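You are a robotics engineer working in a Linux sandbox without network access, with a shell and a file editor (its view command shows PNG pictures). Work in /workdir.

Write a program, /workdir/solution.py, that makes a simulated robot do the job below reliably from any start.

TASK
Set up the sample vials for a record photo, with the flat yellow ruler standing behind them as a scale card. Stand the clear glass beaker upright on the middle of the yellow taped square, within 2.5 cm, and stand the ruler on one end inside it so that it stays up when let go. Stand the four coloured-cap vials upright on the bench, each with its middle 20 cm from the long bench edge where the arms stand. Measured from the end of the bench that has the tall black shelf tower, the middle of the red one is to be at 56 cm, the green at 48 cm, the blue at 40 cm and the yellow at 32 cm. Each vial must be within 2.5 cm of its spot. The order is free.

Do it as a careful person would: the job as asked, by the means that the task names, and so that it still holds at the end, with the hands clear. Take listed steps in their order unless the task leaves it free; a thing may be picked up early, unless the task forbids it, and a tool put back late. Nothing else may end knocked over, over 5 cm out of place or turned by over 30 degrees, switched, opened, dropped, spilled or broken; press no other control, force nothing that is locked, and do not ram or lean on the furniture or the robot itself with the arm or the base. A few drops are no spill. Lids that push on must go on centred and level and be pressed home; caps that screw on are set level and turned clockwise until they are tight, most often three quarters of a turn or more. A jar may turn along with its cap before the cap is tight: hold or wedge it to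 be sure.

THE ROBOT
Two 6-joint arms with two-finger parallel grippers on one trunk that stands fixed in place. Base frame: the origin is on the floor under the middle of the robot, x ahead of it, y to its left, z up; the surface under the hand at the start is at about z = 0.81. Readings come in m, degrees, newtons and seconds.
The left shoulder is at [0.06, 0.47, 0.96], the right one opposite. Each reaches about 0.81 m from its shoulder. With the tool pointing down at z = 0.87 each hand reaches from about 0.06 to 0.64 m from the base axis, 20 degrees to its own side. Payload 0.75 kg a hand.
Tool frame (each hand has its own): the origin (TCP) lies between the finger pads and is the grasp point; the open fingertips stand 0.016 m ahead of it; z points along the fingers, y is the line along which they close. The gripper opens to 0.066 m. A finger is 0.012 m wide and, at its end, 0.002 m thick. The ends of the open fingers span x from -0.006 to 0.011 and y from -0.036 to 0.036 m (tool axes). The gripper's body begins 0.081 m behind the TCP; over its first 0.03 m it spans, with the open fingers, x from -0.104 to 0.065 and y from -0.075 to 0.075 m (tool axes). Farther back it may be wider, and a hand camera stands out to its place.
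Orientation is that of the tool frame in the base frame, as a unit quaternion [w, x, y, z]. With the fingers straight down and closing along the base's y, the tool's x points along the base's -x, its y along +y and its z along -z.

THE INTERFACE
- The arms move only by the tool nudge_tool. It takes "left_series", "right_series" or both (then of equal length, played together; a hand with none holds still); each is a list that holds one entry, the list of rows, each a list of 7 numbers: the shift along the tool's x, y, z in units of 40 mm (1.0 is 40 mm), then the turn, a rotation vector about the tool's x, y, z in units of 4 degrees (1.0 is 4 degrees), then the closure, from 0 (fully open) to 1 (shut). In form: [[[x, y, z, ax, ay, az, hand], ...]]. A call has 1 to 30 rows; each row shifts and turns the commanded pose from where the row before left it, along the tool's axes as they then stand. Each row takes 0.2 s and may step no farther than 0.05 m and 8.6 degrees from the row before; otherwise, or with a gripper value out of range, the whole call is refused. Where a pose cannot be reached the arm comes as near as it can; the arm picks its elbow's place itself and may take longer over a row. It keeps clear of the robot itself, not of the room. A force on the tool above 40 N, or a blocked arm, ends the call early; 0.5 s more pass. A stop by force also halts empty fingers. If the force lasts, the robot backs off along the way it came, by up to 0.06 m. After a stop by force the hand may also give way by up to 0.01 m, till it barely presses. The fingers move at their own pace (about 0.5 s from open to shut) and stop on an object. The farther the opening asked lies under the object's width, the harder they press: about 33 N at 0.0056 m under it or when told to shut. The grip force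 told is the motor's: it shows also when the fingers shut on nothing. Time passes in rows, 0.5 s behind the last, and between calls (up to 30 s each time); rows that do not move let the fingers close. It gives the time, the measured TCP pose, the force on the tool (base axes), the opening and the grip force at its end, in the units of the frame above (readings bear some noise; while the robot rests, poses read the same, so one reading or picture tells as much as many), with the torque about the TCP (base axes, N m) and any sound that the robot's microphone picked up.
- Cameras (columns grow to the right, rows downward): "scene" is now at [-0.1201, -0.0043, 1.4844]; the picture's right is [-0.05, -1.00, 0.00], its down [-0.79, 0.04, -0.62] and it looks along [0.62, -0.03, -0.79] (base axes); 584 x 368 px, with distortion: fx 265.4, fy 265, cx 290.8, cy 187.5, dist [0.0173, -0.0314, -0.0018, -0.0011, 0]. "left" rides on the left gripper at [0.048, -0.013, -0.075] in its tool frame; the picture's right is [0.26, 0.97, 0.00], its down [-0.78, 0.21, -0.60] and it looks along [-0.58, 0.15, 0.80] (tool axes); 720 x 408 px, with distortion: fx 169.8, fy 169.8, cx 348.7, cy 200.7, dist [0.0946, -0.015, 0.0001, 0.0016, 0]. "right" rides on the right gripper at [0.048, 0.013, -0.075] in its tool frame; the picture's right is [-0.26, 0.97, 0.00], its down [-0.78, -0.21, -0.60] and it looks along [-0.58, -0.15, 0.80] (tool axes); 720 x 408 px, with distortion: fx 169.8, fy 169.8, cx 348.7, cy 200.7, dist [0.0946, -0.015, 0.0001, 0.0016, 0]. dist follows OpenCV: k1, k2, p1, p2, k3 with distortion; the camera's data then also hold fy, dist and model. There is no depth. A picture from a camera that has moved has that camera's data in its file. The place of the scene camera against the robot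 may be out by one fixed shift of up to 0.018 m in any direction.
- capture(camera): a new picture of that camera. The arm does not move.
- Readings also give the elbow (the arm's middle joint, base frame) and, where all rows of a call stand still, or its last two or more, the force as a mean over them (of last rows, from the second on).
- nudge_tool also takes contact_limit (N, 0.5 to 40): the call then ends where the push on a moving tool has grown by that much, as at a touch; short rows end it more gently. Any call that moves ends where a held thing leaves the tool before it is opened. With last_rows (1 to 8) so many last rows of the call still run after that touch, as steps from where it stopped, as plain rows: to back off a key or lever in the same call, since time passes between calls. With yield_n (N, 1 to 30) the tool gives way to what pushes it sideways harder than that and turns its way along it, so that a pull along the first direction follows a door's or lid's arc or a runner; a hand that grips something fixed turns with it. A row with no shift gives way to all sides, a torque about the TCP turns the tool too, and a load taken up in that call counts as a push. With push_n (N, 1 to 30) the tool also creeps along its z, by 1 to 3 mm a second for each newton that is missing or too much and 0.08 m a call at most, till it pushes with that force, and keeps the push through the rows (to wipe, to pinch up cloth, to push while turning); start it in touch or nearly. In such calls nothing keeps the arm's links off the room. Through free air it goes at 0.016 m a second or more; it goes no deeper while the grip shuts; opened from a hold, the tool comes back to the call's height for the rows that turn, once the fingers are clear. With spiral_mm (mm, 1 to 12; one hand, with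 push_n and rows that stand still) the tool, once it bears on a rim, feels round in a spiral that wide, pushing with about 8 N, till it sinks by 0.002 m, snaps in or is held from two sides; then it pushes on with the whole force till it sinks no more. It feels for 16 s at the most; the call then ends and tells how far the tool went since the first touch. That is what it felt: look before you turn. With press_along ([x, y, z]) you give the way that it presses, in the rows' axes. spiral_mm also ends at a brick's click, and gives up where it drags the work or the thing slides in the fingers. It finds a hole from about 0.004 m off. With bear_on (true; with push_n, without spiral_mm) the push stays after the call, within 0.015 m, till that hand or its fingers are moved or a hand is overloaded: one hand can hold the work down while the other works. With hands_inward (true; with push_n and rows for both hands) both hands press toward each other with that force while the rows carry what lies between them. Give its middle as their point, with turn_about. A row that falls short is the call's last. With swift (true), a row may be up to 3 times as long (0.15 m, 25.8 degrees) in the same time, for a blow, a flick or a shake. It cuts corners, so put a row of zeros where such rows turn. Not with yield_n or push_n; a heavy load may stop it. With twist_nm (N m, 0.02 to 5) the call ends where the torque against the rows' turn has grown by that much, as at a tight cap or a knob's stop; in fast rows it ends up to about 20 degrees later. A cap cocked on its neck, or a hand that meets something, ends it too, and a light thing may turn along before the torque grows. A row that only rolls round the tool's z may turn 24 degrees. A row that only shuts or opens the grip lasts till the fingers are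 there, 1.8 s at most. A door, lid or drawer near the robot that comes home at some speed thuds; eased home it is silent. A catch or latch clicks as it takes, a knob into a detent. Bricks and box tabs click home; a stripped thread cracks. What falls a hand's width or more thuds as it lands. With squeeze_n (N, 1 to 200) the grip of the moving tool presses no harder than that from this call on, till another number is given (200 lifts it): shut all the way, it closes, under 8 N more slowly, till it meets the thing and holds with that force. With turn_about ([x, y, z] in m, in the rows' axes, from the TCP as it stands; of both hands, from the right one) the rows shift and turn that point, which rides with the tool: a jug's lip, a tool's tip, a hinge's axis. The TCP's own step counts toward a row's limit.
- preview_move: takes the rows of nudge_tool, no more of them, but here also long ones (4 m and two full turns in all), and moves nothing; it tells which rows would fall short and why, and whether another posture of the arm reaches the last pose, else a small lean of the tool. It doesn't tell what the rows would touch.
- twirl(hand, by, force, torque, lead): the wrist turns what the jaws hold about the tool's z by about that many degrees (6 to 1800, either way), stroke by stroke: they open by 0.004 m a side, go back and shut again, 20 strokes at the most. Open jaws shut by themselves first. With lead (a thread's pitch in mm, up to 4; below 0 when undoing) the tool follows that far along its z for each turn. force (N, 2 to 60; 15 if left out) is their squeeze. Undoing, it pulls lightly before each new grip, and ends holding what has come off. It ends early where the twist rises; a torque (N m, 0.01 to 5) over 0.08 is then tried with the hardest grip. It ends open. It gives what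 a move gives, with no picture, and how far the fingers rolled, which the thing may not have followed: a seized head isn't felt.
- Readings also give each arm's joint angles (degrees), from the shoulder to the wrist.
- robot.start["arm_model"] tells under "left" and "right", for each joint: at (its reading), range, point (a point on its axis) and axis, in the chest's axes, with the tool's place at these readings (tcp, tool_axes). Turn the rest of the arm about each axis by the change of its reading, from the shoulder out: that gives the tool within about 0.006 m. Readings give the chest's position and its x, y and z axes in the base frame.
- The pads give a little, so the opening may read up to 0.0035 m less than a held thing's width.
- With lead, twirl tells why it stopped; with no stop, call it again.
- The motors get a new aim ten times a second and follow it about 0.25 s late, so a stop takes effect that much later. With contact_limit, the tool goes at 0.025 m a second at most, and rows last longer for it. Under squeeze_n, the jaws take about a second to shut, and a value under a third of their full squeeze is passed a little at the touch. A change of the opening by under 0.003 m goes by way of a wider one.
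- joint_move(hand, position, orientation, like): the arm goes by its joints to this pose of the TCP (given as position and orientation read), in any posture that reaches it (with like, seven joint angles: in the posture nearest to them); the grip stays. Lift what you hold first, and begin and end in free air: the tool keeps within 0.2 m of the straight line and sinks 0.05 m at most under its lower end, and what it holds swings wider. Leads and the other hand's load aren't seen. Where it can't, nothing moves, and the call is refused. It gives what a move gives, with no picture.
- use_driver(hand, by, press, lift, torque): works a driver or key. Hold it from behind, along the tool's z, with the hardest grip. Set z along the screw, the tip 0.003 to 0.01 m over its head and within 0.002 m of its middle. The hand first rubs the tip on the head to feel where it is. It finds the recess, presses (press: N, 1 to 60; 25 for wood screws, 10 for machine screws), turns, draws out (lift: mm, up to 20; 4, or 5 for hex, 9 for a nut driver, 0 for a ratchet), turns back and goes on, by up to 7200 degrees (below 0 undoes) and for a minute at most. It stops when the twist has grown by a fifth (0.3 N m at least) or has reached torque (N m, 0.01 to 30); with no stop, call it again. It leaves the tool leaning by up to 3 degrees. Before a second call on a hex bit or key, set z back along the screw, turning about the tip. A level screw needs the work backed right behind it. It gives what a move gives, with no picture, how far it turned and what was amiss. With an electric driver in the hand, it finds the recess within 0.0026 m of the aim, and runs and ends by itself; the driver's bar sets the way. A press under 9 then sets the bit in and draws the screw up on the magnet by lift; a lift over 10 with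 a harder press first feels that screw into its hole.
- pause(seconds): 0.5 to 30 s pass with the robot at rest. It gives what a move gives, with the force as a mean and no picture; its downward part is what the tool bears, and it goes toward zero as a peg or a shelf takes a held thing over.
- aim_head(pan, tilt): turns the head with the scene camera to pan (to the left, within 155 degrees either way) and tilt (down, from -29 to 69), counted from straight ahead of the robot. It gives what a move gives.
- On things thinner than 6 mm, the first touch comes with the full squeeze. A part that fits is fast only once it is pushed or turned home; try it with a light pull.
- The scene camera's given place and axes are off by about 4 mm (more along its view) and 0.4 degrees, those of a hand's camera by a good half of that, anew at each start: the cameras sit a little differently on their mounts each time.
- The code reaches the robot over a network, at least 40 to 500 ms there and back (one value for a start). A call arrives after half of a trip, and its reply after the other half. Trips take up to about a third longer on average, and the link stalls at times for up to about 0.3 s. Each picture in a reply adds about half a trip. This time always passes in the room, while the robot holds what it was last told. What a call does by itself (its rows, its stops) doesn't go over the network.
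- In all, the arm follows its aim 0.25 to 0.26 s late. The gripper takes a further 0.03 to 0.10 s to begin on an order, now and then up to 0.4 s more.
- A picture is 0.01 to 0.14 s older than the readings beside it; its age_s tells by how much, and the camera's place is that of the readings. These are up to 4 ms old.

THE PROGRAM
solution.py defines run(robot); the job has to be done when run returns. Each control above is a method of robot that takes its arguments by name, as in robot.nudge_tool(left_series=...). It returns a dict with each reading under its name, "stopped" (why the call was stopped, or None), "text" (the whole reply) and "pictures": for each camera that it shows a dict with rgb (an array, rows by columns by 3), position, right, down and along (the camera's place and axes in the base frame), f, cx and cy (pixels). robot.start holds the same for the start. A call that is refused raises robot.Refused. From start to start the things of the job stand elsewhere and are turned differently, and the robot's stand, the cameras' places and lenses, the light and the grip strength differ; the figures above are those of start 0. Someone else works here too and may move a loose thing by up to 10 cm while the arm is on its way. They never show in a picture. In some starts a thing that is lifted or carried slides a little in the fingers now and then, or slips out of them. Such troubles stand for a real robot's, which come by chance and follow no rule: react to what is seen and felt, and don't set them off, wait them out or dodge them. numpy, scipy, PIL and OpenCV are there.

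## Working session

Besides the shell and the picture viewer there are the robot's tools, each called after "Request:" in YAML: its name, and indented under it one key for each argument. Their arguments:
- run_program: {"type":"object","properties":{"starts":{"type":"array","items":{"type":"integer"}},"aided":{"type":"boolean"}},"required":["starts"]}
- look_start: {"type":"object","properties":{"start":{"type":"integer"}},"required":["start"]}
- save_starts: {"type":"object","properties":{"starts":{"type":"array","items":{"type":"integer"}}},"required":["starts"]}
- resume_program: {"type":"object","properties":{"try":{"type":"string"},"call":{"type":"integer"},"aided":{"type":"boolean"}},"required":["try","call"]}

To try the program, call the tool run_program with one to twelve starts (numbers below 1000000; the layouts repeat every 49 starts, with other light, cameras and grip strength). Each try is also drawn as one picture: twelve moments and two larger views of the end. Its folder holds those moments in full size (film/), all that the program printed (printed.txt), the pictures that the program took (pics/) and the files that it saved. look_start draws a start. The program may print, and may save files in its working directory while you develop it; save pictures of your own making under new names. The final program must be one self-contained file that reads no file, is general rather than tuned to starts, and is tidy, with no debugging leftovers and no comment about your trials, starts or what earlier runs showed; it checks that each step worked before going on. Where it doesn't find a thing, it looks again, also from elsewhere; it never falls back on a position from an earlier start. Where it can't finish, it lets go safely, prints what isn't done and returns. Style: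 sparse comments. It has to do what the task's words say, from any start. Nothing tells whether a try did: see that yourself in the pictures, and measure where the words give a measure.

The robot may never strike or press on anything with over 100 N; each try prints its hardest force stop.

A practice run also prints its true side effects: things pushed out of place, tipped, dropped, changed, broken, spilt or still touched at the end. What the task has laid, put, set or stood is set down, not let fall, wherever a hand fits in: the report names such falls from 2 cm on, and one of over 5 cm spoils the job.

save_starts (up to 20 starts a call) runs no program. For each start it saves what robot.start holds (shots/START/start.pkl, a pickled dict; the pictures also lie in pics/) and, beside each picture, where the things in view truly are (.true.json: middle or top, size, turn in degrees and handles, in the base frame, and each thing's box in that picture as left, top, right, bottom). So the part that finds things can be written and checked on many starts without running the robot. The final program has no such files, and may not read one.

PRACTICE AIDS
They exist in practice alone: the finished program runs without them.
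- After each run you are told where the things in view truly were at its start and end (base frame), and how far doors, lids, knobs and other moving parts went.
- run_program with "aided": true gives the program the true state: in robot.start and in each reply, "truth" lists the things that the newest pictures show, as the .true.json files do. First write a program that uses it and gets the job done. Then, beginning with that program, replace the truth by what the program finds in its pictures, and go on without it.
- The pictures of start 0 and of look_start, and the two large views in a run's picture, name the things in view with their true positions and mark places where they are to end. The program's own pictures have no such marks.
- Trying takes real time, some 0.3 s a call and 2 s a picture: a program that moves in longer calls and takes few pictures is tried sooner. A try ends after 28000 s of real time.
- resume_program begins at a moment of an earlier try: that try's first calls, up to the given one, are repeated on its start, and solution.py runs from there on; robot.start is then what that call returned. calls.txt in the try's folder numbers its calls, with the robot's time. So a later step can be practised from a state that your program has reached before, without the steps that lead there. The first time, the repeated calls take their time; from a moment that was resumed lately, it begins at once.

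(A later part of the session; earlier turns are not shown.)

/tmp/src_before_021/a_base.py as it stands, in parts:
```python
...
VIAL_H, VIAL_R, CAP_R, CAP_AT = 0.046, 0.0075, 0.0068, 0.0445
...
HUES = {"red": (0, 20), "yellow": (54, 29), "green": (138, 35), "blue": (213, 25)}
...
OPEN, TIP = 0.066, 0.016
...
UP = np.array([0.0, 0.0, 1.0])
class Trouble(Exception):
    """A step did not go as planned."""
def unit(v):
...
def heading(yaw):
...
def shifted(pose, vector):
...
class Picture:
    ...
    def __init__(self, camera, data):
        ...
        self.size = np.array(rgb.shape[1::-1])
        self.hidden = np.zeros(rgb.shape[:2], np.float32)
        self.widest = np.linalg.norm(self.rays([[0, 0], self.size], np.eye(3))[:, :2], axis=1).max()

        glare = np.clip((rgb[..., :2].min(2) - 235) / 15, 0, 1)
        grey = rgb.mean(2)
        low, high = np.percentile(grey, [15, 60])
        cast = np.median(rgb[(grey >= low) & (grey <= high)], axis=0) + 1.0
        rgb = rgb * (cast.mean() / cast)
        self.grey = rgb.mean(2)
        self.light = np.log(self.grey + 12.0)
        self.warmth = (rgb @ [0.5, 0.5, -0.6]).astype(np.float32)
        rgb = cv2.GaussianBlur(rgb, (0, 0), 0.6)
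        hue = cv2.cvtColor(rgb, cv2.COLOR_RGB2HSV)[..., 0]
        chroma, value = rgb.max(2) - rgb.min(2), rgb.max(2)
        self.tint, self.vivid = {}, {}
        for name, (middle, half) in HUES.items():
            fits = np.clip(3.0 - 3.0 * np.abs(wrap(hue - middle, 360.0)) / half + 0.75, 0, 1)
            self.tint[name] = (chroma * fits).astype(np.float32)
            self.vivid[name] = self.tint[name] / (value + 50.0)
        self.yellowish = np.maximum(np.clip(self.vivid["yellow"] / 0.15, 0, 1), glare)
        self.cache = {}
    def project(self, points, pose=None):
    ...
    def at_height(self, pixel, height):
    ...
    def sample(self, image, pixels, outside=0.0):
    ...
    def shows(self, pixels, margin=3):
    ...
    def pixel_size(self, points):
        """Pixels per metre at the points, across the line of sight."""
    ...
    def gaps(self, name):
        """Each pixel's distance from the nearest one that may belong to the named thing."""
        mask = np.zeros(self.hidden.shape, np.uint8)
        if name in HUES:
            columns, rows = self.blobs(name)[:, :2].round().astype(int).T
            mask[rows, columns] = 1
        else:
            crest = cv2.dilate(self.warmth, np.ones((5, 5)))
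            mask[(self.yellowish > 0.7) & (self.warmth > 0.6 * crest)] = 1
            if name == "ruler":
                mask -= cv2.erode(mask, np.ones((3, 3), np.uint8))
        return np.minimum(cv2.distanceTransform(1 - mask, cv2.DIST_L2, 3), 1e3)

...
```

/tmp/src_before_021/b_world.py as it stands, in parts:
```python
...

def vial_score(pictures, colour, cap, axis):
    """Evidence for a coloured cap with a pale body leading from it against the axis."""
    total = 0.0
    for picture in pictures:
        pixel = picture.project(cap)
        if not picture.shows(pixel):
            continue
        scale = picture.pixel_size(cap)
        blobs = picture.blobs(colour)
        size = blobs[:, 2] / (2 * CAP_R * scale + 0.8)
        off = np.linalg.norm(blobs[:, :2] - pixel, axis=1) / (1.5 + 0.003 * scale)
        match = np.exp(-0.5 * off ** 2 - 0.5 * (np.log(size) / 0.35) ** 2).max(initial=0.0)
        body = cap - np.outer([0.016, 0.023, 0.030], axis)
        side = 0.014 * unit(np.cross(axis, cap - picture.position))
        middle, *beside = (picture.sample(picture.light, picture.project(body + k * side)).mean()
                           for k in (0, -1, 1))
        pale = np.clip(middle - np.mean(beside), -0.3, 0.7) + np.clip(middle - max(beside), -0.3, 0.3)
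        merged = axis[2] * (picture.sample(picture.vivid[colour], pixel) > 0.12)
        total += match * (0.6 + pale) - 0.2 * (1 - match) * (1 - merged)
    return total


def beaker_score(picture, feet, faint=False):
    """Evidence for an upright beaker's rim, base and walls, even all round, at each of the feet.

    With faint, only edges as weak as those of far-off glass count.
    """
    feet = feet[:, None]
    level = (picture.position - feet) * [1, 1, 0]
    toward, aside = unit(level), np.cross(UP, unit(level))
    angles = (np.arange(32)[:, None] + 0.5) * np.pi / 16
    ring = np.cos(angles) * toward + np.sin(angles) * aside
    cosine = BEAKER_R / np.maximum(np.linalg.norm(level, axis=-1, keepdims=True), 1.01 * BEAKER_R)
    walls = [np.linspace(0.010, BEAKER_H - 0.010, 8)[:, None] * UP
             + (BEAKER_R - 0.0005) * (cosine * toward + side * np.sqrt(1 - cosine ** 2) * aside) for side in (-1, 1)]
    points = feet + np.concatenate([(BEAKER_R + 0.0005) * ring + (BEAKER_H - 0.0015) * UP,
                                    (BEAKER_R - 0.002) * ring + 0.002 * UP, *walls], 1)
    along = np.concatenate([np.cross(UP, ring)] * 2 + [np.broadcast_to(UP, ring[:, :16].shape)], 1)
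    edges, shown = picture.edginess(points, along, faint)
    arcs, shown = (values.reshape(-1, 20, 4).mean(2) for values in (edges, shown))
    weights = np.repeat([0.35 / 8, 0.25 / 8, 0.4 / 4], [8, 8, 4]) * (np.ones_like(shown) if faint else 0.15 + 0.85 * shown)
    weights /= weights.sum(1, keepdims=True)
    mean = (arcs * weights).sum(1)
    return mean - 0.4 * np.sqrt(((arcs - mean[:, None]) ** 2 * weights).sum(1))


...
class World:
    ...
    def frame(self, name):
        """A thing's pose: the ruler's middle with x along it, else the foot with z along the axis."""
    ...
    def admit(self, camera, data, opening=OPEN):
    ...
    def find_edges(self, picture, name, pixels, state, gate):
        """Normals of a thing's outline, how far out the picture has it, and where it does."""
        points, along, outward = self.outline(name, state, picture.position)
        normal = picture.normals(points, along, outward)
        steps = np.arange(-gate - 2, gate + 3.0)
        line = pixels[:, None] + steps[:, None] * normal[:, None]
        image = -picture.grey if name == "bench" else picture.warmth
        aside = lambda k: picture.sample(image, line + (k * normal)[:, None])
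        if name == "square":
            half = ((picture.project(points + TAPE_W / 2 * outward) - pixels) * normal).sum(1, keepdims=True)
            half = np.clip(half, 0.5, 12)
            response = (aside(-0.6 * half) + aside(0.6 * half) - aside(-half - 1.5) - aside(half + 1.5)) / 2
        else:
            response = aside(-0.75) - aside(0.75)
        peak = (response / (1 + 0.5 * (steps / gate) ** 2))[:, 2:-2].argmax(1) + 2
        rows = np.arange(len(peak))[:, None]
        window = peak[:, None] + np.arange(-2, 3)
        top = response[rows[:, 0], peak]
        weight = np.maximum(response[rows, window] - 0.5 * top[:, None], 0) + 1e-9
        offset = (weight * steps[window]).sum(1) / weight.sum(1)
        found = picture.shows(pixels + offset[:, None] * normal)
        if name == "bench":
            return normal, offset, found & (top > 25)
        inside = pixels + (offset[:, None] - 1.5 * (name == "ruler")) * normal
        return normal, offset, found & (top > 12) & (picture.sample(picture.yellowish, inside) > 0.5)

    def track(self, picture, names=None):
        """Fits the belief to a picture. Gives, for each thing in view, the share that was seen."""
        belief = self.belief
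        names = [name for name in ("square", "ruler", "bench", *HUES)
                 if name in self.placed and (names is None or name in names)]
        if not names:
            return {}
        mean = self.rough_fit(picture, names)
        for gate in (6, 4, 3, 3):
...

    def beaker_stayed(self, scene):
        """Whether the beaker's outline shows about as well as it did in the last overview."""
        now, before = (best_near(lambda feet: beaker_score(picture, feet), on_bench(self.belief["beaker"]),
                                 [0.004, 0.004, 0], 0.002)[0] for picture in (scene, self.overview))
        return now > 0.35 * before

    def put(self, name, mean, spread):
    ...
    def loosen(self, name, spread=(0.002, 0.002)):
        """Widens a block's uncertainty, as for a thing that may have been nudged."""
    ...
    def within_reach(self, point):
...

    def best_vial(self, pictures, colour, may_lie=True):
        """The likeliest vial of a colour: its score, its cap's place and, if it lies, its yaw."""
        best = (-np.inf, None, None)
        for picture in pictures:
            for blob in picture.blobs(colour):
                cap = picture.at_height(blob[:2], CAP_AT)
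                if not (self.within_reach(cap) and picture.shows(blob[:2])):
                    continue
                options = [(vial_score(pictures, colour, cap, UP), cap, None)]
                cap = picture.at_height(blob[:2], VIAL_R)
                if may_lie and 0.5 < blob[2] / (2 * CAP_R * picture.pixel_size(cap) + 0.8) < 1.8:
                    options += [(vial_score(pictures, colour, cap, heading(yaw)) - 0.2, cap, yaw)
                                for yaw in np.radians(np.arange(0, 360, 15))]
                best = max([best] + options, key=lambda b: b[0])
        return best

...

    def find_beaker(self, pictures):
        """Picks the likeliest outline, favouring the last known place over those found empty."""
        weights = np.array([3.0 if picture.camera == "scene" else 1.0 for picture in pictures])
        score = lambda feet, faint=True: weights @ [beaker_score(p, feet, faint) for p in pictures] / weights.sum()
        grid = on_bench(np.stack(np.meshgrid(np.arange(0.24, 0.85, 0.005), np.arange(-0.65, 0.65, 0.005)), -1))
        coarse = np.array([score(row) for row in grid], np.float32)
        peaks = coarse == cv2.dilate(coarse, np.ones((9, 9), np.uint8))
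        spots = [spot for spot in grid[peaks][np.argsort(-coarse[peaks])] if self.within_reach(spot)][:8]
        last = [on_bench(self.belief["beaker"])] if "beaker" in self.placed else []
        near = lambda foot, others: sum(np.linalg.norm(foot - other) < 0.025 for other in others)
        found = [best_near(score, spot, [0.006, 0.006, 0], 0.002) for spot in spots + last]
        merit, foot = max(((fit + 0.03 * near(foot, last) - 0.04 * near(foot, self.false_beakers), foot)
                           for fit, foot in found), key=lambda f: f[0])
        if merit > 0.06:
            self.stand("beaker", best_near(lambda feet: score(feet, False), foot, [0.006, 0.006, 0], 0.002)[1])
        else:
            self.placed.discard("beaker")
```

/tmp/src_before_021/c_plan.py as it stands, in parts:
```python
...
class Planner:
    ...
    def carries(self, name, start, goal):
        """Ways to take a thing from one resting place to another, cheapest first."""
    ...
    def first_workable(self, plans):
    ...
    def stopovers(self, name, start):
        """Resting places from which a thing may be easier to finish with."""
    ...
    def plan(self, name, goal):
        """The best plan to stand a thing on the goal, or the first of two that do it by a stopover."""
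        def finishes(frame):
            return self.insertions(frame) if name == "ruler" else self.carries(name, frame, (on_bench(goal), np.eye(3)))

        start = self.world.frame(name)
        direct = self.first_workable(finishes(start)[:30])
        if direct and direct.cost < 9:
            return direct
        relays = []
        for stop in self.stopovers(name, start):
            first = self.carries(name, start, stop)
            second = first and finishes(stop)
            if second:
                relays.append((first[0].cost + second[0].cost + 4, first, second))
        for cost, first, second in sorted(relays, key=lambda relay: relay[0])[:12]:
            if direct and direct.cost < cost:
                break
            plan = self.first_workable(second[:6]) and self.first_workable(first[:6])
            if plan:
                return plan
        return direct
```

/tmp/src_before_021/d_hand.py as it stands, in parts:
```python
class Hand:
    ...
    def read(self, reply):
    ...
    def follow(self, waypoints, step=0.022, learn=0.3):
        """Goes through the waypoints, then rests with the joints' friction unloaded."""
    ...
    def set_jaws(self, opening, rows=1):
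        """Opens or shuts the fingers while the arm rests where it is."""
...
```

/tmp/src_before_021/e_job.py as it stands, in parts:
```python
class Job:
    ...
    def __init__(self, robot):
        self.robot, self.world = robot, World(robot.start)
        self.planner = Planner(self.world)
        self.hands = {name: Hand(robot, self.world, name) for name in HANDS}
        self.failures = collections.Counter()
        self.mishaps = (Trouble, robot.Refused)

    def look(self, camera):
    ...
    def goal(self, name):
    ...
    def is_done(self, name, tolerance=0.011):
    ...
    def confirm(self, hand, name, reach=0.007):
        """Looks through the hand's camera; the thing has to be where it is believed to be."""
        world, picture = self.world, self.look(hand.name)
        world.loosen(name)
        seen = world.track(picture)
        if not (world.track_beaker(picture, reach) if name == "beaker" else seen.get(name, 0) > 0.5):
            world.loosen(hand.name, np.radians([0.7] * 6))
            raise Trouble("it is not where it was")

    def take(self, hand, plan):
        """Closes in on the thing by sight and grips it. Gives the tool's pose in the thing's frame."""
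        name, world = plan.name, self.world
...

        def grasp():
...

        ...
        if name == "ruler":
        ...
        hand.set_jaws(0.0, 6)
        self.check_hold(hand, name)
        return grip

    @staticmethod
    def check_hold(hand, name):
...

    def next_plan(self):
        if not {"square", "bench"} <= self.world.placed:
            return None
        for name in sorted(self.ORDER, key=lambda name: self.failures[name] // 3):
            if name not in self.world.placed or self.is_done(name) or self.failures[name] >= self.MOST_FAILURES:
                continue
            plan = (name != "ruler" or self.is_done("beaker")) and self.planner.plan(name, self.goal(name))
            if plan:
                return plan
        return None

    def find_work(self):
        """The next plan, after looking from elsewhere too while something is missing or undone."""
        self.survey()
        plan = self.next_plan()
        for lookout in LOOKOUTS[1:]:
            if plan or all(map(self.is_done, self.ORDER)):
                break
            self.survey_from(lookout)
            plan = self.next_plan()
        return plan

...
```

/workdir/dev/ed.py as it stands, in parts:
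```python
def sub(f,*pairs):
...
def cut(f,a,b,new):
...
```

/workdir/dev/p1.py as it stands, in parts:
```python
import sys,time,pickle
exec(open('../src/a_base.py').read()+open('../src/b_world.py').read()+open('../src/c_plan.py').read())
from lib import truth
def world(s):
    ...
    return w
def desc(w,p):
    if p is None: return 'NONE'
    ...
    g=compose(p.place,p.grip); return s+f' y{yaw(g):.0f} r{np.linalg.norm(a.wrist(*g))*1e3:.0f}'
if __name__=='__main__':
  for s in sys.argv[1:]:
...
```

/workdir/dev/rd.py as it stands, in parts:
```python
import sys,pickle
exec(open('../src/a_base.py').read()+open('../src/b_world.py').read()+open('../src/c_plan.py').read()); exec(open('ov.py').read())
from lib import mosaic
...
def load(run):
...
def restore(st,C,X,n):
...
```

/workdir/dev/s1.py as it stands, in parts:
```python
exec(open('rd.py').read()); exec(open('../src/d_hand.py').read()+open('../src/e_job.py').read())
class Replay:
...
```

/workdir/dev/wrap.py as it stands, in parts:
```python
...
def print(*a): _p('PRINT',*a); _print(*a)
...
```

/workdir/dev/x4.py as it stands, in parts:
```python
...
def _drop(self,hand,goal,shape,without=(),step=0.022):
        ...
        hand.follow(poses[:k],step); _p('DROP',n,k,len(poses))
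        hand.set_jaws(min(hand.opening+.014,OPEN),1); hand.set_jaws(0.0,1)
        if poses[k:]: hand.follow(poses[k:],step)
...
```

```bash
cd /workdir/dev; python3 - <<'E'
from ed import *
sub('a_base.py','''        rgb = rgb * (cast.mean() / cast)
''','''        rgb = rgb * (cast.mean() / cast)
''','''        rgb = cv2.GaussianBlur(rgb, (0, 0), 0.6)
''','''        rgb = cv2.GaussianBlur(np.minimum(rgb, 255 * cast.mean() / cast.max()), (0, 0), 0.6)
''')
cut('b_world.py','def vial_score','def beaker_score','''def paleness(picture, cap, axis):
    """How much a vial's label would stand out from the bench beside it."""
    body = cap - np.outer([0.016, 0.023, 0.030], axis)
    side = 0.014 * unit(np.cross(axis, cap - picture.position))
    middle, *beside = (picture.sample(picture.light, picture.project(body + k * side)).mean() for k in (0, -1, 1))
    return np.clip(middle - np.mean(beside), -0.3, 0.7) + np.clip(middle - max(beside), -0.3, 0.3)


def vial_score(pictures, colour, cap, axis):
    """Evidence for a coloured cap with a dark neck and a pale body leading from it against the axis."""
    total = 0.0
    for picture in pictures:
        pixel = picture.project(cap)
        if not picture.shows(pixel):
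            continue
        scale = picture.pixel_size(cap)
        blobs = picture.blobs(colour)
        size = blobs[:, 2] / (2 * CAP_R * scale + 0.8)
        off = np.linalg.norm(blobs[:, :2] - pixel, axis=1) / (1.5 + 0.003 * scale)
        match = np.exp(-0.5 * off ** 2 - 0.5 * (np.log(size) / 0.35) ** 2).max(initial=0.0)
        neck, label = picture.sample(picture.light, picture.project(cap - np.outer([0.006, 0.023], axis)))
        neckless = (1 - axis[2]) * np.clip(0.4 - (label - neck), 0, 0.4)
        merged = axis[2] * (picture.sample(picture.vivid[colour], pixel) > 0.12)
        total += match * (0.6 + paleness(picture, cap, axis) - neckless) - 0.2 * (1 - match) * (1 - merged)
    return total


''')
cut('b_world.py','''                if name in HUES:
                    scale = picture.pixel_size(state[name])''','''                else:
                    normal, offset, found''','''                if name in HUES:
                    scale = picture.pixel_size(state[name])
                    cap = self.find_cap(picture, name, pixels[mine][0], scale, gate)
                    seen[name] = float(cap is not None)
                    if cap is None:
                        continue
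                    slope, miss = J[mine][0], cap - pixels[mine][0]
                    sigma, outlier = 0.4 + 0.0005 * scale, np.linalg.norm(miss)
''')
sub('b_world.py','''    def track(self, picture, names=None):''','''    def find_cap(self, picture, colour, pixel, scale, gate):
        """The cap's middle near a pixel. From the side it looks smaller, and a gleam may split it."""
        fallen = self.lying.get(colour) is not None
        blobs = picture.blobs(colour)
        size = blobs[:, 2] / (2 * CAP_R * scale + 0.8)
        blobs = blobs[(size > (0.3 if fallen else 0.58)) & (size < 1.73)]
        gaps = np.linalg.norm(blobs[:, :2] - pixel, axis=1)
        if gaps.min(initial=np.inf) > gate + (0.005 if fallen else 0.003) * scale:
            return None
        parts = np.linalg.norm(blobs[:, :2] - blobs[gaps.argmin(), :2], axis=1) <= fallen * 1.5 * CAP_R * scale
        return np.average(blobs[parts, :2], 0, blobs[parts, 2])

    def track(self, picture, names=None):''','''    def beaker_stayed(self, scene):''','''    def track_fallen(self, picture, colour):
        """Lays a fallen vial's axis along the middle of its label."""
        yaws = self.lying[colour] + np.radians(np.arange(-44, 45, 2))
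        label = self.belief[colour] - np.arange(12, 31, 3)[:, None, None] * 0.001 * heading(yaws)
        pixels = picture.project(label)
        if picture.shows(pixels).mean() > 0.9:
            light = picture.sample(picture.grey, pixels).mean(0)
            self.lying[colour] = np.average(yaws, weights=np.maximum(light - (light.max() + light.min()) / 2, 1e-6))

    def beaker_stayed(self, scene):''')
cut('b_world.py','    def best_vial','    def find_beaker','''    def best_vial(self, pictures, colour):
        """The likeliest vial of a colour: its score, its cap's place and, if it lies, its yaw."""
        options = [(-np.inf, None, None)]
        for picture in pictures:
            for blob in picture.blobs(colour):
                cap = picture.at_height(blob[:2], CAP_AT)
                if not (self.within_reach(cap) and picture.shows(blob[:2])):
                    continue
                unmoved = colour in self.placed and np.linalg.norm(cap - self.belief[colour]) < 0.010
                options.append((vial_score(pictures, colour, cap, UP) + 0.3 * unmoved, cap, None))
                cap = picture.at_height(blob[:2], VIAL_R)
                if 0.5 < blob[2] / (2 * CAP_R * picture.pixel_size(cap) + 0.8) < 1.8:
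                    options += [(vial_score(pictures, colour, cap, heading(yaw)) - 0.2, cap, yaw)
                                for yaw in np.radians(np.arange(0, 360, 15))]
        return max(options, key=lambda option: option[0])

    def find_vial(self, pictures, colour):
        score, cap, yaw = self.best_vial(pictures, colour)
        if score < 0.55:
            self.placed.discard(colour)
            return
        if colour not in self.placed or np.linalg.norm(cap - self.belief[colour]) > 0.007:
            self.put(colour, cap, [0.008, 0.008, 0.001])
        self.lying[colour] = yaw
        if yaw is not None:
            self.track_fallen(pictures[0], colour)

''')
sub('e_job.py','''            raise Trouble("it is not where it was")
''','''            raise Trouble("it is not where it was")
        if world.lying.get(name) is not None:
            world.track_fallen(picture, name)
''','''        self.check_hold(hand, name)
        self.look(hand.name)
''','''        self.check_hold(hand, name)
''')
E
grep -n may_lie ../src/*.py; python3 build.py; cat > b1.py <<'E'
exec(open('rd.py').read())
for a in sys.argv[1:]:
    run,ns,c=a.split(':'); st,C,X=load(run)
    for n in ns.split(','):
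        w,p=restore(st,C,X,int(n)); cap=w.belief[c].copy(); y0=w.lying[c]; w.loosen(c); s=w.track(p).get(c); w.track_fallen(p,c)
        print(run,n,'seen',s,'moved',(w.belief[c]-cap)*1e3,'yaw %.0f -> %.0f'%(np.degrees(y0),np.degrees(w.lying[c])))
E
python3 b1.py 017_start51:199,209,219:green 017_start58:211,221,231:green 017_start63:176,186:yellow 017_start65:244:green; python3 b2.py 017_start63 294
```

```text
built 1645 lines
017_start51 199 seen 1.0 moved [ 0.5 -0.9  0.1] yaw 315 -> 298
017_start51 209 seen 1.0 moved [ 0.4 -1.1  0.1] yaw 285 -> 300
017_start51 219 seen 1.0 moved [ 0.6 -1.7  0.4] yaw 315 -> 312
017_start58 211 seen 1.0 moved [ 0.2 -1.7  0. ] yaw 315 -> 307
017_start58 221 seen 1.0 moved [ 1.  -1.6  0.2] yaw 300 -> 307
017_start58 231 seen 1.0 moved [ 0.8 -1.2  0.1] yaw 315 -> 307
017_start63 176 seen 1.0 moved [0.5 1.5 0.1] yaw 90 -> 82
017_start63 186 seen 1.0 moved [0.3 1.5 0.1] yaw 90 -> 81
017_start65 244 seen 1.0 moved [ 0.8 -0.6  0. ] yaw 315 -> 312
red 1.85 [437.4 104.7 854.5] None | believed [439.9 105.  853. ] None ['1.55', '0.00', '0.00'] ['1.55', '0.00', '0.00']
yellow 1.98 [ 440.8 -124.3  817.5] 1.3089969389957472 | believed [ 439.  -123.2  818.6] 1.5707963267948966 ['1.58', '0.66', '0.00'] ['1.59', '0.59', '0.00']
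green 1.56 [436.4  26.  854.5] None | believed [438.5  25.9 853.9] None ['1.25', '0.00', '0.00'] ['1.26', '0.00', '0.00']
blue 1.52 [435.3 -51.6 854.5] None | believed [437.3 -50.5 854.4] None ['1.19', '0.00', '0.00'] ['1.22', '0.00', '0.00']
```

```bash
cd /workdir/dev; python3 - <<'E'
from ed import *
sub('c_plan.py','''            if plan:
                return plan
        return direct
''','''            if plan:
                return plan
        return direct

    def clearance(self, name, goal):
        """A plan that takes aside a vial which alone keeps the thing from being moved."""
        world = self.world
        for colour in sorted(world.placed & set(HUES) - {name}):
            world.placed.remove(colour)
            blocked = self.plan(name, goal)
            world.placed.add(colour)
            if not blocked:
                continue
            start, busy = world.frame(colour), np.array([blocked.pick[0][:2], goal])
            stops = [stop for stop in self.stopovers(colour, start)
                     if np.linalg.norm(busy - stop[0][:2], axis=1).min() > 0.13]
            plans = [plan for stop in stops for plan in self.carries(colour, start, stop)[:2]]
            return self.first_workable(sorted(plans, key=lambda plan: plan.cost)[:12])
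        return None
''')
cut('e_job.py','    def next_plan','    def find_work','''    def next_plan(self):
        """A plan for the first thing that can be moved; those that keep failing wait till last."""
        if not {"square", "bench"} <= self.world.placed:
            return None
        names = [name for name in self.ORDER
                 if name in self.world.placed and not self.is_done(name)
                 and self.failures[name] < self.MOST_FAILURES and (name != "ruler" or self.is_done("beaker"))]
        names.sort(key=lambda name: (name != self.blocked, self.failures[name] // 3))
        for name in names:
            plan = self.planner.plan(name, self.goal(name))
            if plan:
                return plan
        for name in names:
            plan = self.planner.clearance(name, self.goal(name))
            if plan:
                self.blocked = name
                self.failures[name] += 1
                return plan
        return None

''')
sub('e_job.py','''        self.failures = collections.Counter()
''','''        self.failures, self.blocked = collections.Counter(), None
''')
E
cat > b4.py <<'E'
exec(''.join(open(f).read() for f in ['rd.py','../src/d_hand.py','../src/e_job.py'])); import time
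p=open('p1.py').read(); exec(p[p.index('def desc'):p.index('if __name__')])
st,C,X=load(sys.argv[1]); n=int(sys.argv[2]); w,p=restore(st,C,X,n); w.overview=w.admit('scene',C[n-2][2]['pictures']['scene'])
class R: start=st; Refused=Exception
j=Job(R); j.world=j.planner.world=w
print({c:(w.belief[c]*1e3).round() for c in HUES},w.lying)
t=time.time(); pl=j.next_plan(); print(desc(w,pl),pl and pl.place[0],j.blocked,time.time()-t)
E
grep -B9 -m1 'PLAN NONE' ../runs/017_start65/trace.txt | grep 'see left' | head -1; python3 b4.py 017_start65 $(grep -B9 -m1 'PLAN NONE' ../runs/017_start65/trace.txt | grep 'see left' | head -1 | awk '{print substr($1,2)}')
sed -i "s/^DROP=.*/DROP={'blue','red','green','yellow'}/" x4.py; python3 - <<'E'
s=open('/workdir/dev/x4.py').read()
s=s.replace("hand.set_jaws(min(hand.opening+.014,OPEN),1); hand.set_jaws(0.0,1)","hand.set_jaws(min(hand.opening+.014,OPEN),1); hand.follow([shifted(hand.pose,.025*UP)],.012); hand.set_jaws(0.0,1); raise Trouble('dropped')")
open('/workdir/dev/x4.py','w').write(s)
E
python3 build.py x4.py
```

```text
  #289 see left sq0.9 ru1.0 be0.6 re1.0 ye1.0 gr1.0 bl1.0
{'red': array([443., 162., 854.]), 'yellow': array([445., -77., 854.]), 'green': array([492., 157., 818.]), 'blue': array([443.,   2., 854.])} {'green': np.float64(5.497787143782138), 'red': None, 'yellow': None, 'blue': None, 'beaker': None}
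re:l c1.0 t20 y72 r480 y0 r471 [0.3 0.  0.8] green 6.845555305480957
built 1688 lines
```

Request:
run_program:
  starts: [51,58,63,65,57,59,61,67]
  aided: true

```text
start 51: the program ran to its end; ended at 568 s after 284 calls; force stops 0; side effects: none; picture: runs/021_start51/film.png
truly, at the start (base frame, m): sample vial middle [0.354, 0.255, 0.833], turned 163.0 degrees; black bench top [0.588, 0.215, 0.81], turned -90.0 degrees; sample vial middle [0.446, 0.254, 0.833], turned -156.0 degrees; lab beaker middle [0.506, -0.064, 0.857], turned 179.0 degrees; yellow taped square top [0.542, 0.04, 0.81], turned -90.0 degrees; ruler middle [0.301, 0.104, 0.811], turned -90.0 degrees; sample vial middle [0.335, -0.216, 0.833], turned 83.0 degrees; sample vial middle [0.424, -0.209, 0.833], turned -143.0 degrees; microplate lid middle [0.542, 0.153, 0.823], turned -90.0 degrees; microplate middle [0.542, 0.153, 0.817], turned -90.0 degrees
truly, at the end (base frame, m): sample vial middle [0.438, 0.165, 0.833], turned 151.0 degrees; black bench top [0.588, 0.215, 0.81], turned -90.0 degrees; sample vial middle [0.437, 0.083, 0.833], turned -172.0 degrees; lab beaker middle [0.547, 0.043, 0.857], turned -173.0 degrees; yellow taped square top [0.542, 0.04, 0.81], turned -90.0 degrees; ruler middle [0.595, 0.028, 0.951], turned -18.0 degrees; sample vial middle [0.439, 0.005, 0.833], turned 39.0 degrees; sample vial middle [0.437, -0.074, 0.833], turned -129.0 degrees; vial rack middle [0.555, 0.323, 0.824], turned -90.0 degrees; microplate middle [0.55, 0.498, 0.817], turned -88.0 degrees; twenty gram test weight middle [0.55, 0.639, 0.827], turned -90.0 degrees; microplate lid middle [0.542, 0.153, 0.823], turned -90.0 degrees; fifty gram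 test weight middle [0.55, 0.67, 0.831], turned -90.0 degrees; microplate middle [0.542, 0.153, 0.817], turned -90.0 degrees; test weight stand middle [0.55, 0.673, 0.818], turned -90.0 degrees
truly, parts that move: front clamp jaw slides from -1 (shut) to 3 (open) mm: -1.1 at the start, -1.1 to -1.1 on the way, -1.1 at the end; rear clamp jaw slides from -1 (shut) to 3 (open) mm: -1.1 at the start, -1.1 to -1.1 on the way, -1.1 at the end; clamp valve turns from 0 (shut) to 90 (open) degrees: 0 at the start, 0 to 0 on the way, 0 at the end; air pump switch turns from 0 (shut) to 90 (open) degrees: 0 at the start, 0 to 0 on the way, 0 at the end; emergency stop slides from 0 (shut) to 6 (open) mm: 0 at the start, 0 to 0 on the way, 0 at the end
ruler: it is not where it was
blue: dropped
yellow: dropped
green: dropped
red: dropped
everything is in place

start 58: the program ran to its end; ended at 668 s after 284 calls; force stops 0; side effects: none; picture: runs/021_start58/film.png
truly, at the start (base frame, m): sample vial middle [0.412, 0.223, 0.833], turned -15.0 degrees; black bench top [0.588, 0.165, 0.81], turned -90.0 degrees; sample vial middle [0.464, 0.208, 0.833], turned -66.0 degrees; lab beaker middle [0.493, -0.164, 0.857], turned 84.0 degrees; yellow taped square top [0.542, -0.01, 0.81], turned -90.0 degrees; ruler middle [0.341, -0.008, 0.811], turned -107.0 degrees; sample vial middle [0.402, -0.254, 0.833], turned -3.0 degrees; sample vial middle [0.485, -0.276, 0.833], turned -23.0 degrees; microplate lid middle [0.571, 0.14, 0.823], turned -90.0 degrees; microplate middle [0.571, 0.14, 0.817], turned -90.0 degrees
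truly, at the end (base frame, m): sample vial middle [0.435, 0.112, 0.833], turned -23.0 degrees; black bench top [0.588, 0.165, 0.81], turned -90.0 degrees; sample vial middle [0.436, 0.033, 0.833], turned -93.0 degrees; lab beaker middle [0.546, -0.01, 0.857], turned 92.0 degrees; yellow taped square top [0.542, -0.01, 0.81], turned -90.0 degrees; ruler middle [0.592, 0.011, 0.952], turned -158.0 degrees; sample vial middle [0.436, -0.043, 0.833], turned 14.0 degrees; sample vial middle [0.437, -0.125, 0.833], turned -5.0 degrees; microplate middle [0.579, 0.485, 0.817], turned -88.0 degrees; vial rack middle [0.584, 0.31, 0.824], turned -90.0 degrees; twenty gram test weight middle [0.579, 0.626, 0.827], turned -90.0 degrees; fifty gram test weight middle [0.579, 0.657, 0.831], turned -90.0 degrees
truly, parts that move: front clamp jaw slides from -1 (shut) to 3 (open) mm: -1.1 at the start, -1.1 to -1.1 on the way, -1.1 at the end; rear clamp jaw slides from -1 (shut) to 3 (open) mm: -1.1 at the start, -1.1 to -1.1 on the way, -1.1 at the end; clamp valve turns from 0 (shut) to 90 (open) degrees: 0 at the start, 0 to 0 on the way, 0 at the end; air pump switch turns from 0 (shut) to 90 (open) degrees: 0 at the start, 0 to 0 on the way, 0 at the end; emergency stop slides from 0 (shut) to 6 (open) mm: 0 at the start, 0 to 0 on the way, 0 at the end
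ruler: the right arm was stopped: stopped in row 6 (right hand): the held thing left the tool; the commanded pose is now the measured one
blue: dropped
yellow: dropped
green: dropped
red: dropped
everything is in place

start 63: the program ran to its end; ended at 631 s after 281 calls; force stops 0; side effects: none; picture: runs/021_start63/film.png
truly, at the start (base frame, m): sample vial middle [0.424, 0.185, 0.833], turned 17.0 degrees; black bench top [0.588, 0.165, 0.81], turned -90.0 degrees; sample vial middle [0.487, 0.149, 0.833], turned 153.0 degrees; lab beaker middle [0.601, -0.265, 0.857], turned 146.0 degrees; yellow taped square top [0.542, -0.01, 0.81], turned -90.0 degrees; ruler middle [0.328, 0.019, 0.811], turned -105.0 degrees; sample vial middle [0.385, -0.295, 0.833], turned 115.0 degrees; sample vial middle [0.458, -0.267, 0.833], turned -27.0 degrees; microplate lid middle [0.585, 0.14, 0.823], turned -90.0 degrees; microplate middle [0.585, 0.14, 0.817], turned -90.0 degrees
truly, at the end (base frame, m): sample vial middle [0.437, 0.114, 0.833], turned 12.0 degrees; black bench top [0.588, 0.165, 0.81], turned -90.0 degrees; sample vial middle [0.437, 0.034, 0.833], turned 141.0 degrees; lab beaker middle [0.539, -0.008, 0.857], turned 154.0 degrees; yellow taped square top [0.542, -0.01, 0.81], turned -90.0 degrees; ruler middle [0.584, 0.013, 0.951], turned -156.0 degrees; sample vial middle [0.436, -0.045, 0.833], turned 137.0 degrees; sample vial middle [0.432, -0.12, 0.833], turned -19.0 degrees; microplate middle [0.593, 0.485, 0.817], turned -88.0 degrees; vial rack middle [0.598, 0.31, 0.824], turned -90.0 degrees; twenty gram test weight middle [0.593, 0.626, 0.827], turned -90.0 degrees
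truly, parts that move: front clamp jaw slides from -1 (shut) to 3 (open) mm: -1.1 at the start, -1.1 to -1.1 on the way, -1.1 at the end; clamp valve turns from 0 (shut) to 90 (open) degrees: 0 at the start, 0 to 0 on the way, 0 at the end; emergency stop slides from 0 (shut) to 6 (open) mm: 0 at the start, 0 to 0 on the way, 0 at the end; air pump switch turns from 0 (shut) to 90 (open) degrees: 0 at the start, 0 to 0 on the way, 0 at the end; rear clamp jaw slides from -1 (shut) to 3 (open) mm: -1.1 at the start, -1.1 to -1.1 on the way, -1.1 at the end
blue: dropped
yellow: dropped
green: dropped
red: dropped
everything is in place

start 65: the program ran to its end; ended at 781 s after 360 calls; force stops 0; side effects: none; picture: runs/021_start65/film.png
truly, at the start (base frame, m): sample vial middle [0.391, 0.291, 0.833], turned -92.0 degrees; black bench top [0.588, 0.215, 0.81], turned -90.0 degrees; sample vial middle [0.476, 0.267, 0.833], turned -78.0 degrees; lab beaker middle [0.519, -0.028, 0.857], turned 124.0 degrees; yellow taped square top [0.542, 0.04, 0.81], turned -90.0 degrees; ruler middle [0.318, 0.029, 0.811], turned -63.0 degrees; sample vial middle [0.364, -0.141, 0.833], turned -29.0 degrees; sample vial middle [0.444, -0.163, 0.833], turned -139.0 degrees; microplate lid middle [0.569, 0.19, 0.823], turned -90.0 degrees; microplate middle [0.569, 0.19, 0.817], turned -90.0 degrees
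truly, at the end (base frame, m): sample vial middle [0.438, 0.164, 0.833], turned -108.0 degrees; black bench top [0.588, 0.215, 0.81], turned -90.0 degrees; sample vial middle [0.434, 0.081, 0.833], turned -43.0 degrees; lab beaker middle [0.548, 0.037, 0.857], turned -155.0 degrees; yellow taped square top [0.542, 0.04, 0.81], turned -90.0 degrees; ruler middle [0.598, 0.025, 0.951], turned -13.0 degrees; sample vial middle [0.441, 0.005, 0.833], turned 6.0 degrees; sample vial middle [0.439, -0.074, 0.833], turned -129.0 degrees; vial rack middle [0.582, 0.36, 0.824], turned -90.0 degrees; microplate middle [0.577, 0.535, 0.817], turned -88.0 degrees; microplate lid middle [0.569, 0.19, 0.823], turned -90.0 degrees; microplate middle [0.569, 0.19, 0.817], turned -90.0 degrees
truly, parts that move: front clamp jaw slides from -1 (shut) to 3 (open) mm: -1.1 at the start, -1.1 to -1.1 on the way, -1.1 at the end; rear clamp jaw slides from -1 (shut) to 3 (open) mm: -1.1 at the start, -1.1 to -1.1 on the way, -1.1 at the end; clamp valve turns from 0 (shut) to 90 (open) degrees: 0 at the start, 0 to 0 on the way, 0 at the end; air pump switch turns from 0 (shut) to 90 (open) degrees: 0 at the start, 0 to 0 on the way, 0 at the end; emergency stop slides from 0 (shut) to 6 (open) mm: 0 at the start, 0 to 0 on the way, 0 at the end
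ruler: it is not where it was
blue: dropped
yellow: dropped
green: dropped
red: dropped
everything is in place

start 57: the program ran to its end; ended at 543 s after 244 calls; force stops 0; side effects: none; picture: runs/021_start57/film.png
truly, at the start (base frame, m): sample vial middle [0.442, 0.198, 0.833], turned 109.0 degrees; black bench top [0.588, 0.165, 0.81], turned -90.0 degrees; sample vial middle [0.51, 0.183, 0.833], turned 146.0 degrees; lab beaker middle [0.53, -0.123, 0.857], turned 125.0 degrees; yellow taped square top [0.542, -0.01, 0.81], turned -90.0 degrees; ruler middle [0.343, 0.055, 0.811], turned -94.0 degrees; sample vial middle [0.419, -0.266, 0.833], turned 178.0 degrees; sample vial middle [0.484, -0.238, 0.833], turned -86.0 degrees; microplate lid middle [0.606, 0.14, 0.823], turned -90.0 degrees; microplate middle [0.606, 0.14, 0.817], turned -90.0 degrees
truly, at the end (base frame, m): sample vial middle [0.437, 0.106, 0.833], turned 102.0 degrees; black bench top [0.588, 0.165, 0.81], turned -90.0 degrees; sample vial middle [0.436, 0.029, 0.833], turned 130.0 degrees; lab beaker middle [0.544, -0.014, 0.857], turned 114.0 degrees; yellow taped square top [0.542, -0.01, 0.81], turned -90.0 degrees; ruler middle [0.589, -0.037, 0.951], turned -27.0 degrees; sample vial middle [0.438, -0.05, 0.833], turned -165.0 degrees; sample vial middle [0.439, -0.128, 0.833], turned -72.0 degrees; microplate middle [0.614, 0.485, 0.817], turned -88.0 degrees; vial rack middle [0.619, 0.31, 0.824], turned -90.0 degrees; twenty gram test weight middle [0.614, 0.626, 0.827], turned -90.0 degrees
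truly, parts that move: front clamp jaw slides from -1 (shut) to 3 (open) mm: -1.1 at the start, -1.1 to -1.1 on the way, -1.1 at the end; rear clamp jaw slides from -1 (shut) to 3 (open) mm: -1.1 at the start, -1.1 to -1.1 on the way, -1.1 at the end; clamp valve turns from 0 (shut) to 90 (open) degrees: 0 at the start, 0 to 0 on the way, 0 at the end; emergency stop slides from 0 (shut) to 6 (open) mm: 0 at the start, 0 to 0 on the way, 0 at the end; air pump switch turns from 0 (shut) to 90 (open) degrees: 0 at the start, 0 to 0 on the way, 0 at the end
blue: dropped
yellow: dropped
green: dropped
red: dropped
everything is in place

start 59: the program ran to its end; ended at 821 s after 363 calls; force stops 0; side effects: none; picture: runs/021_start59/film.png
truly, at the start (base frame, m): sample vial middle [0.386, 0.19, 0.833], turned -63.0 degrees; black bench top [0.588, 0.165, 0.81], turned -90.0 degrees; sample vial middle [0.467, 0.155, 0.833], turned -49.0 degrees; lab beaker middle [0.553, -0.153, 0.857], turned -179.0 degrees; yellow taped square top [0.542, -0.01, 0.81], turned -90.0 degrees; ruler middle [0.321, 0.059, 0.811], turned 92.0 degrees; sample vial middle [0.367, -0.282, 0.833], turned -25.0 degrees; sample vial middle [0.434, -0.265, 0.833], turned 99.0 degrees; microplate lid middle [0.542, 0.104, 0.823], turned -90.0 degrees; microplate middle [0.542, 0.104, 0.817], turned -90.0 degrees; vial rack middle [0.555, 0.274, 0.824], turned -90.0 degrees
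truly, at the end (base frame, m): sample vial middle [0.428, 0.122, 0.833], turned -65.0 degrees; black bench top [0.588, 0.165, 0.81], turned -90.0 degrees; sample vial middle [0.436, 0.036, 0.833], turned 162.0 degrees; lab beaker middle [0.547, -0.003, 0.857], turned -169.0 degrees; yellow taped square top [0.542, -0.01, 0.81], turned -90.0 degrees; ruler middle [0.597, -0.021, 0.95], turned 160.0 degrees; sample vial middle [0.437, -0.041, 0.833], turned 26.0 degrees; sample vial middle [0.438, -0.122, 0.833], turned 112.0 degrees; microplate middle [0.55, 0.449, 0.817], turned -88.0 degrees; vial rack middle [0.555, 0.274, 0.824], turned -90.0 degrees; twenty gram test weight middle [0.55, 0.59, 0.827], turned -90.0 degrees; fifty gram test weight middle [0.55, 0.621, 0.831], turned -90.0 degrees; test weight stand middle [0.55, 0.624, 0.818], turned -90.0 degrees; hundred gram test weight middle [0.55, 0.656, 0.835], turned -90.0 degrees
truly, parts that move: front clamp jaw slides from -1 (shut) to 3 (open) mm: -1.1 at the start, -1.1 to -1.1 on the way, -1.1 at the end; rear clamp jaw slides from -1 (shut) to 3 (open) mm: -1.1 at the start, -1.1 to -1.1 on the way, -1.1 at the end; clamp valve turns from 0 (shut) to 90 (open) degrees: 0 at the start, 0 to 0 on the way, 0 at the end; air pump switch turns from 0 (shut) to 90 (open) degrees: 0 at the start, 0 to 0 on the way, 0 at the end; emergency stop slides from 0 (shut) to 6 (open) mm: 0 at the start, 0 to 0 on the way, 0 at the end; shaker heat dial turns from -60 (shut) to 60 (open) degrees: -60 at the start, -60 to -60 on the way, -60 at the end; shaker run key slides from 0 (shut) to 2 (open) mm: -0 at the start, -0 to -0 on the way, -0 at the end; shaker speed dial turns from -60 (shut) to 60 (open) degrees: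 -60 at the start, -60 to -60 on the way, -60 at the end
beaker: it is not where it was
beaker: it is not where it was
blue: dropped
yellow: dropped
green: dropped
green: the left hand has no clear way
red: dropped
beaker: it is not where it was
not in place: beaker, ruler

start 61: the program ran to its end; ended at 773 s after 355 calls; force stops 0; side effects: none; picture: runs/021_start61/film.png
truly, at the start (base frame, m): sample vial middle [0.338, 0.305, 0.833], turned -96.0 degrees; black bench top [0.588, 0.265, 0.81], turned -90.0 degrees; sample vial middle [0.392, 0.296, 0.833], turned 136.0 degrees; lab beaker middle [0.558, -0.062, 0.857], turned -148.0 degrees; yellow taped square top [0.542, 0.09, 0.81], turned -90.0 degrees; ruler middle [0.287, 0.063, 0.811], turned 106.0 degrees; sample vial middle [0.308, -0.119, 0.833], turned -151.0 degrees; sample vial middle [0.396, -0.133, 0.833], turned 160.0 degrees; microplate lid middle [0.504, 0.24, 0.823], turned -90.0 degrees; microplate middle [0.504, 0.24, 0.817], turned -90.0 degrees
truly, at the end (base frame, m): sample vial middle [0.435, 0.213, 0.833], turned -98.0 degrees; black bench top [0.588, 0.265, 0.81], turned -90.0 degrees; sample vial middle [0.441, 0.138, 0.833], turned 171.0 degrees; lab beaker middle [0.545, 0.083, 0.857], turned -105.0 degrees; yellow taped square top [0.542, 0.09, 0.81], turned -90.0 degrees; ruler middle [0.595, 0.073, 0.951], turned 170.0 degrees; sample vial middle [0.435, 0.055, 0.833], turned -127.0 degrees; sample vial middle [0.438, -0.024, 0.833], turned 158.0 degrees; vial rack middle [0.517, 0.41, 0.824], turned -90.0 degrees; microplate lid middle [0.504, 0.24, 0.823], turned -90.0 degrees; microplate middle [0.504, 0.24, 0.817], turned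 -90.0 degrees; microplate middle [0.512, 0.585, 0.817], turned -88.0 degrees
truly, parts that move: front clamp jaw slides from -1 (shut) to 3 (open) mm: -1.1 at the start, -1.1 to -1.1 on the way, -1.1 at the end; rear clamp jaw slides from -1 (shut) to 3 (open) mm: -1.1 at the start, -1.1 to -1.1 on the way, -1.1 at the end; clamp valve turns from 0 (shut) to 90 (open) degrees: 0 at the start, 0 to 0 on the way, 0 at the end
blue: dropped
yellow: dropped
green: dropped
green: the left arm did not follow its path
green: the left arm did not follow its path
red: dropped
green: the left hand has no clear way
everything is in place

start 67: the program ran to its end; ended at 595 s after 252 calls; force stops 0; side effects: none; picture: runs/021_start67/film.png
truly, at the start (base frame, m): sample vial middle [0.362, 0.244, 0.833], turned -164.0 degrees; black bench top [0.588, 0.165, 0.81], turned -90.0 degrees; sample vial middle [0.42, 0.219, 0.833], turned -121.0 degrees; lab beaker middle [0.633, -0.205, 0.857], turned 176.0 degrees; yellow taped square top [0.542, -0.01, 0.81], turned -90.0 degrees; ruler middle [0.279, 0.044, 0.811], turned -87.0 degrees; sample vial middle [0.343, -0.259, 0.833], turned 29.0 degrees; sample vial middle [0.387, -0.253, 0.833], turned -54.0 degrees; microplate lid middle [0.521, 0.14, 0.823], turned -90.0 degrees; microplate middle [0.521, 0.14, 0.817], turned -90.0 degrees; vial rack middle [0.534, 0.31, 0.824], turned -90.0 degrees
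truly, at the end (base frame, m): sample vial middle [0.439, 0.112, 0.833], turned -177.0 degrees; black bench top [0.588, 0.165, 0.81], turned -90.0 degrees; sample vial middle [0.438, 0.034, 0.833], turned -163.0 degrees; lab beaker middle [0.547, -0.008, 0.857], turned -163.0 degrees; yellow taped square top [0.542, -0.01, 0.81], turned -90.0 degrees; ruler middle [0.593, -0.03, 0.951], turned -25.0 degrees; sample vial middle [0.437, -0.043, 0.833], turned 64.0 degrees; sample vial middle [0.44, -0.123, 0.833], turned -36.0 degrees; microplate middle [0.529, 0.485, 0.817], turned -88.0 degrees; vial rack middle [0.534, 0.31, 0.824], turned -90.0 degrees; twenty gram test weight middle [0.529, 0.626, 0.827], turned -90.0 degrees; fifty gram test weight middle [0.529, 0.657, 0.831], turned -90.0 degrees; test weight stand middle [0.529, 0.66, 0.818], turned -90.0 degrees; microplate lid middle [0.521, 0.14, 0.823], turned -90.0 degrees; microplate middle [0.521, 0.14, 0.817], turned -90.0 degrees
truly, parts that move: front clamp jaw slides from -1 (shut) to 3 (open) mm: -1.1 at the start, -1.1 to -1.1 on the way, -1.1 at the end; rear clamp jaw slides from -1 (shut) to 3 (open) mm: -1.1 at the start, -1.1 to -1.1 on the way, -1.1 at the end; clamp valve turns from 0 (shut) to 90 (open) degrees: 0 at the start, 0 to 0 on the way, 0 at the end; air pump switch turns from 0 (shut) to 90 (open) degrees: 0 at the start, 0 to 0 on the way, 0 at the end; emergency stop slides from 0 (shut) to 6 (open) mm: 0 at the start, 0 to 0 on the way, 0 at the end
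blue: dropped
yellow: dropped
green: dropped
red: dropped
everything is in place
```

```bash
cd /workdir/dev; python3 rep.py 021 | sed -E 's/\| \*\* #[0-9]+ PRINT [a-z]+: dropped/D/g; s/ c[0-9.]+ / /g; s/ \| / /g' | cut -c1-900
```

```text
021_start51 be:l t56 ru:l t4 ** #37 PRINT ruler: it is not where it was ru:l t4 bl:r t35 D (v90) bl:r t20 bl:l t34 ye:r t20 D ye:r t20 gr:l t20 D gr:l t20 re:l t20 D re:l t20 NONE ** #284 PRINT everything is in place
021_start57 be:r t50 ru:l t4 bl:r t20 D bl:r t20 ye:r t20 D ye:r t20 gr:l t28 D gr:l t28 re:l t20 D re:l t20 NONE ** #244 PRINT everything is in place
021_start58 be:r t50 ru:r t8 ** #43 STOP time_s: 105.8 ** #43 PRINT ruler: the right arm was stopped: stopped in row 6 (right hand): the held thing left the tool; the comma be:r t56 ru:r t8 bl:r t20 D bl:r t20 ye:r t20 D ye:r t20 gr:l t28 D gr:l t28 re:l t20 D re:l t20 NONE ** #284 PRINT everything is in place
021_start59 be:r t50 ru:l t4 be:r t56 ** #66 PRINT beaker: it is not where it was be:l t56 ** #76 PRINT beaker: it is not where it was bl:r t28 D bl:r t28 ye:r t20 D ye:r t20 gr:l t28 D (v90) gr:l t46 ** #207 PRINT green: the left hand has no clear way gr:l t20 (v90) gr:l t46 re:l t20 D NONE NONE be:l t25 ** #316 PRINT beaker: it is not where it was NONE NONE NONE NONE ** #363 PRINT not in place: beaker, ruler
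021_start61 be:r t43 be:l t35 (e4) ru:l t0 bl:l t40 D bl:l t28 ye:r t28 D ye:r t28 gr:l t20 D (v90) gr:l t50 ** #205 PRINT green: the left arm did not follow its path gr:l t50 (v90) ** #223 PRINT green: the left arm did not follow its path re:l t10 D (v90) re:l t20 gr:l t50 ** #292 PRINT green: the left hand has no clear way (v90) gr:l t20 gr:l t50 NONE ** #355 PRINT everything is in place
021_start63 be:r t50 bl:r t20 D bl:r t20 ye:r t20 D (v90) ye:r t20 ye:r t50 gr:l t28 D gr:l t28 re:l t20 D re:l t20 NONE ru:r t8 NONE ** #281 PRINT everything is in place
021_start65 be:l t56 (e6) be:l t56 (e7) be:l t56 (e7) be:l t56 ru:l t4 ** #110 PRINT ruler: it is not where it was ru:l t12 bl:r t35 D bl:r t35 ye:r t20 D ye:r t20 gr:l t20 D (v90) gr:l t20 gr:l t46 re:l t20 D re:l t20 NONE ** #360 PRINT everything is in place
021_start67 be:r t50 ru:l t4 bl:r t20 D bl:r t20 ye:r t20 D ye:r t20 gr:l t28 D gr:l t28 re:l t20 D re:l t20 NONE ** #252 PRINT everything is in place
```

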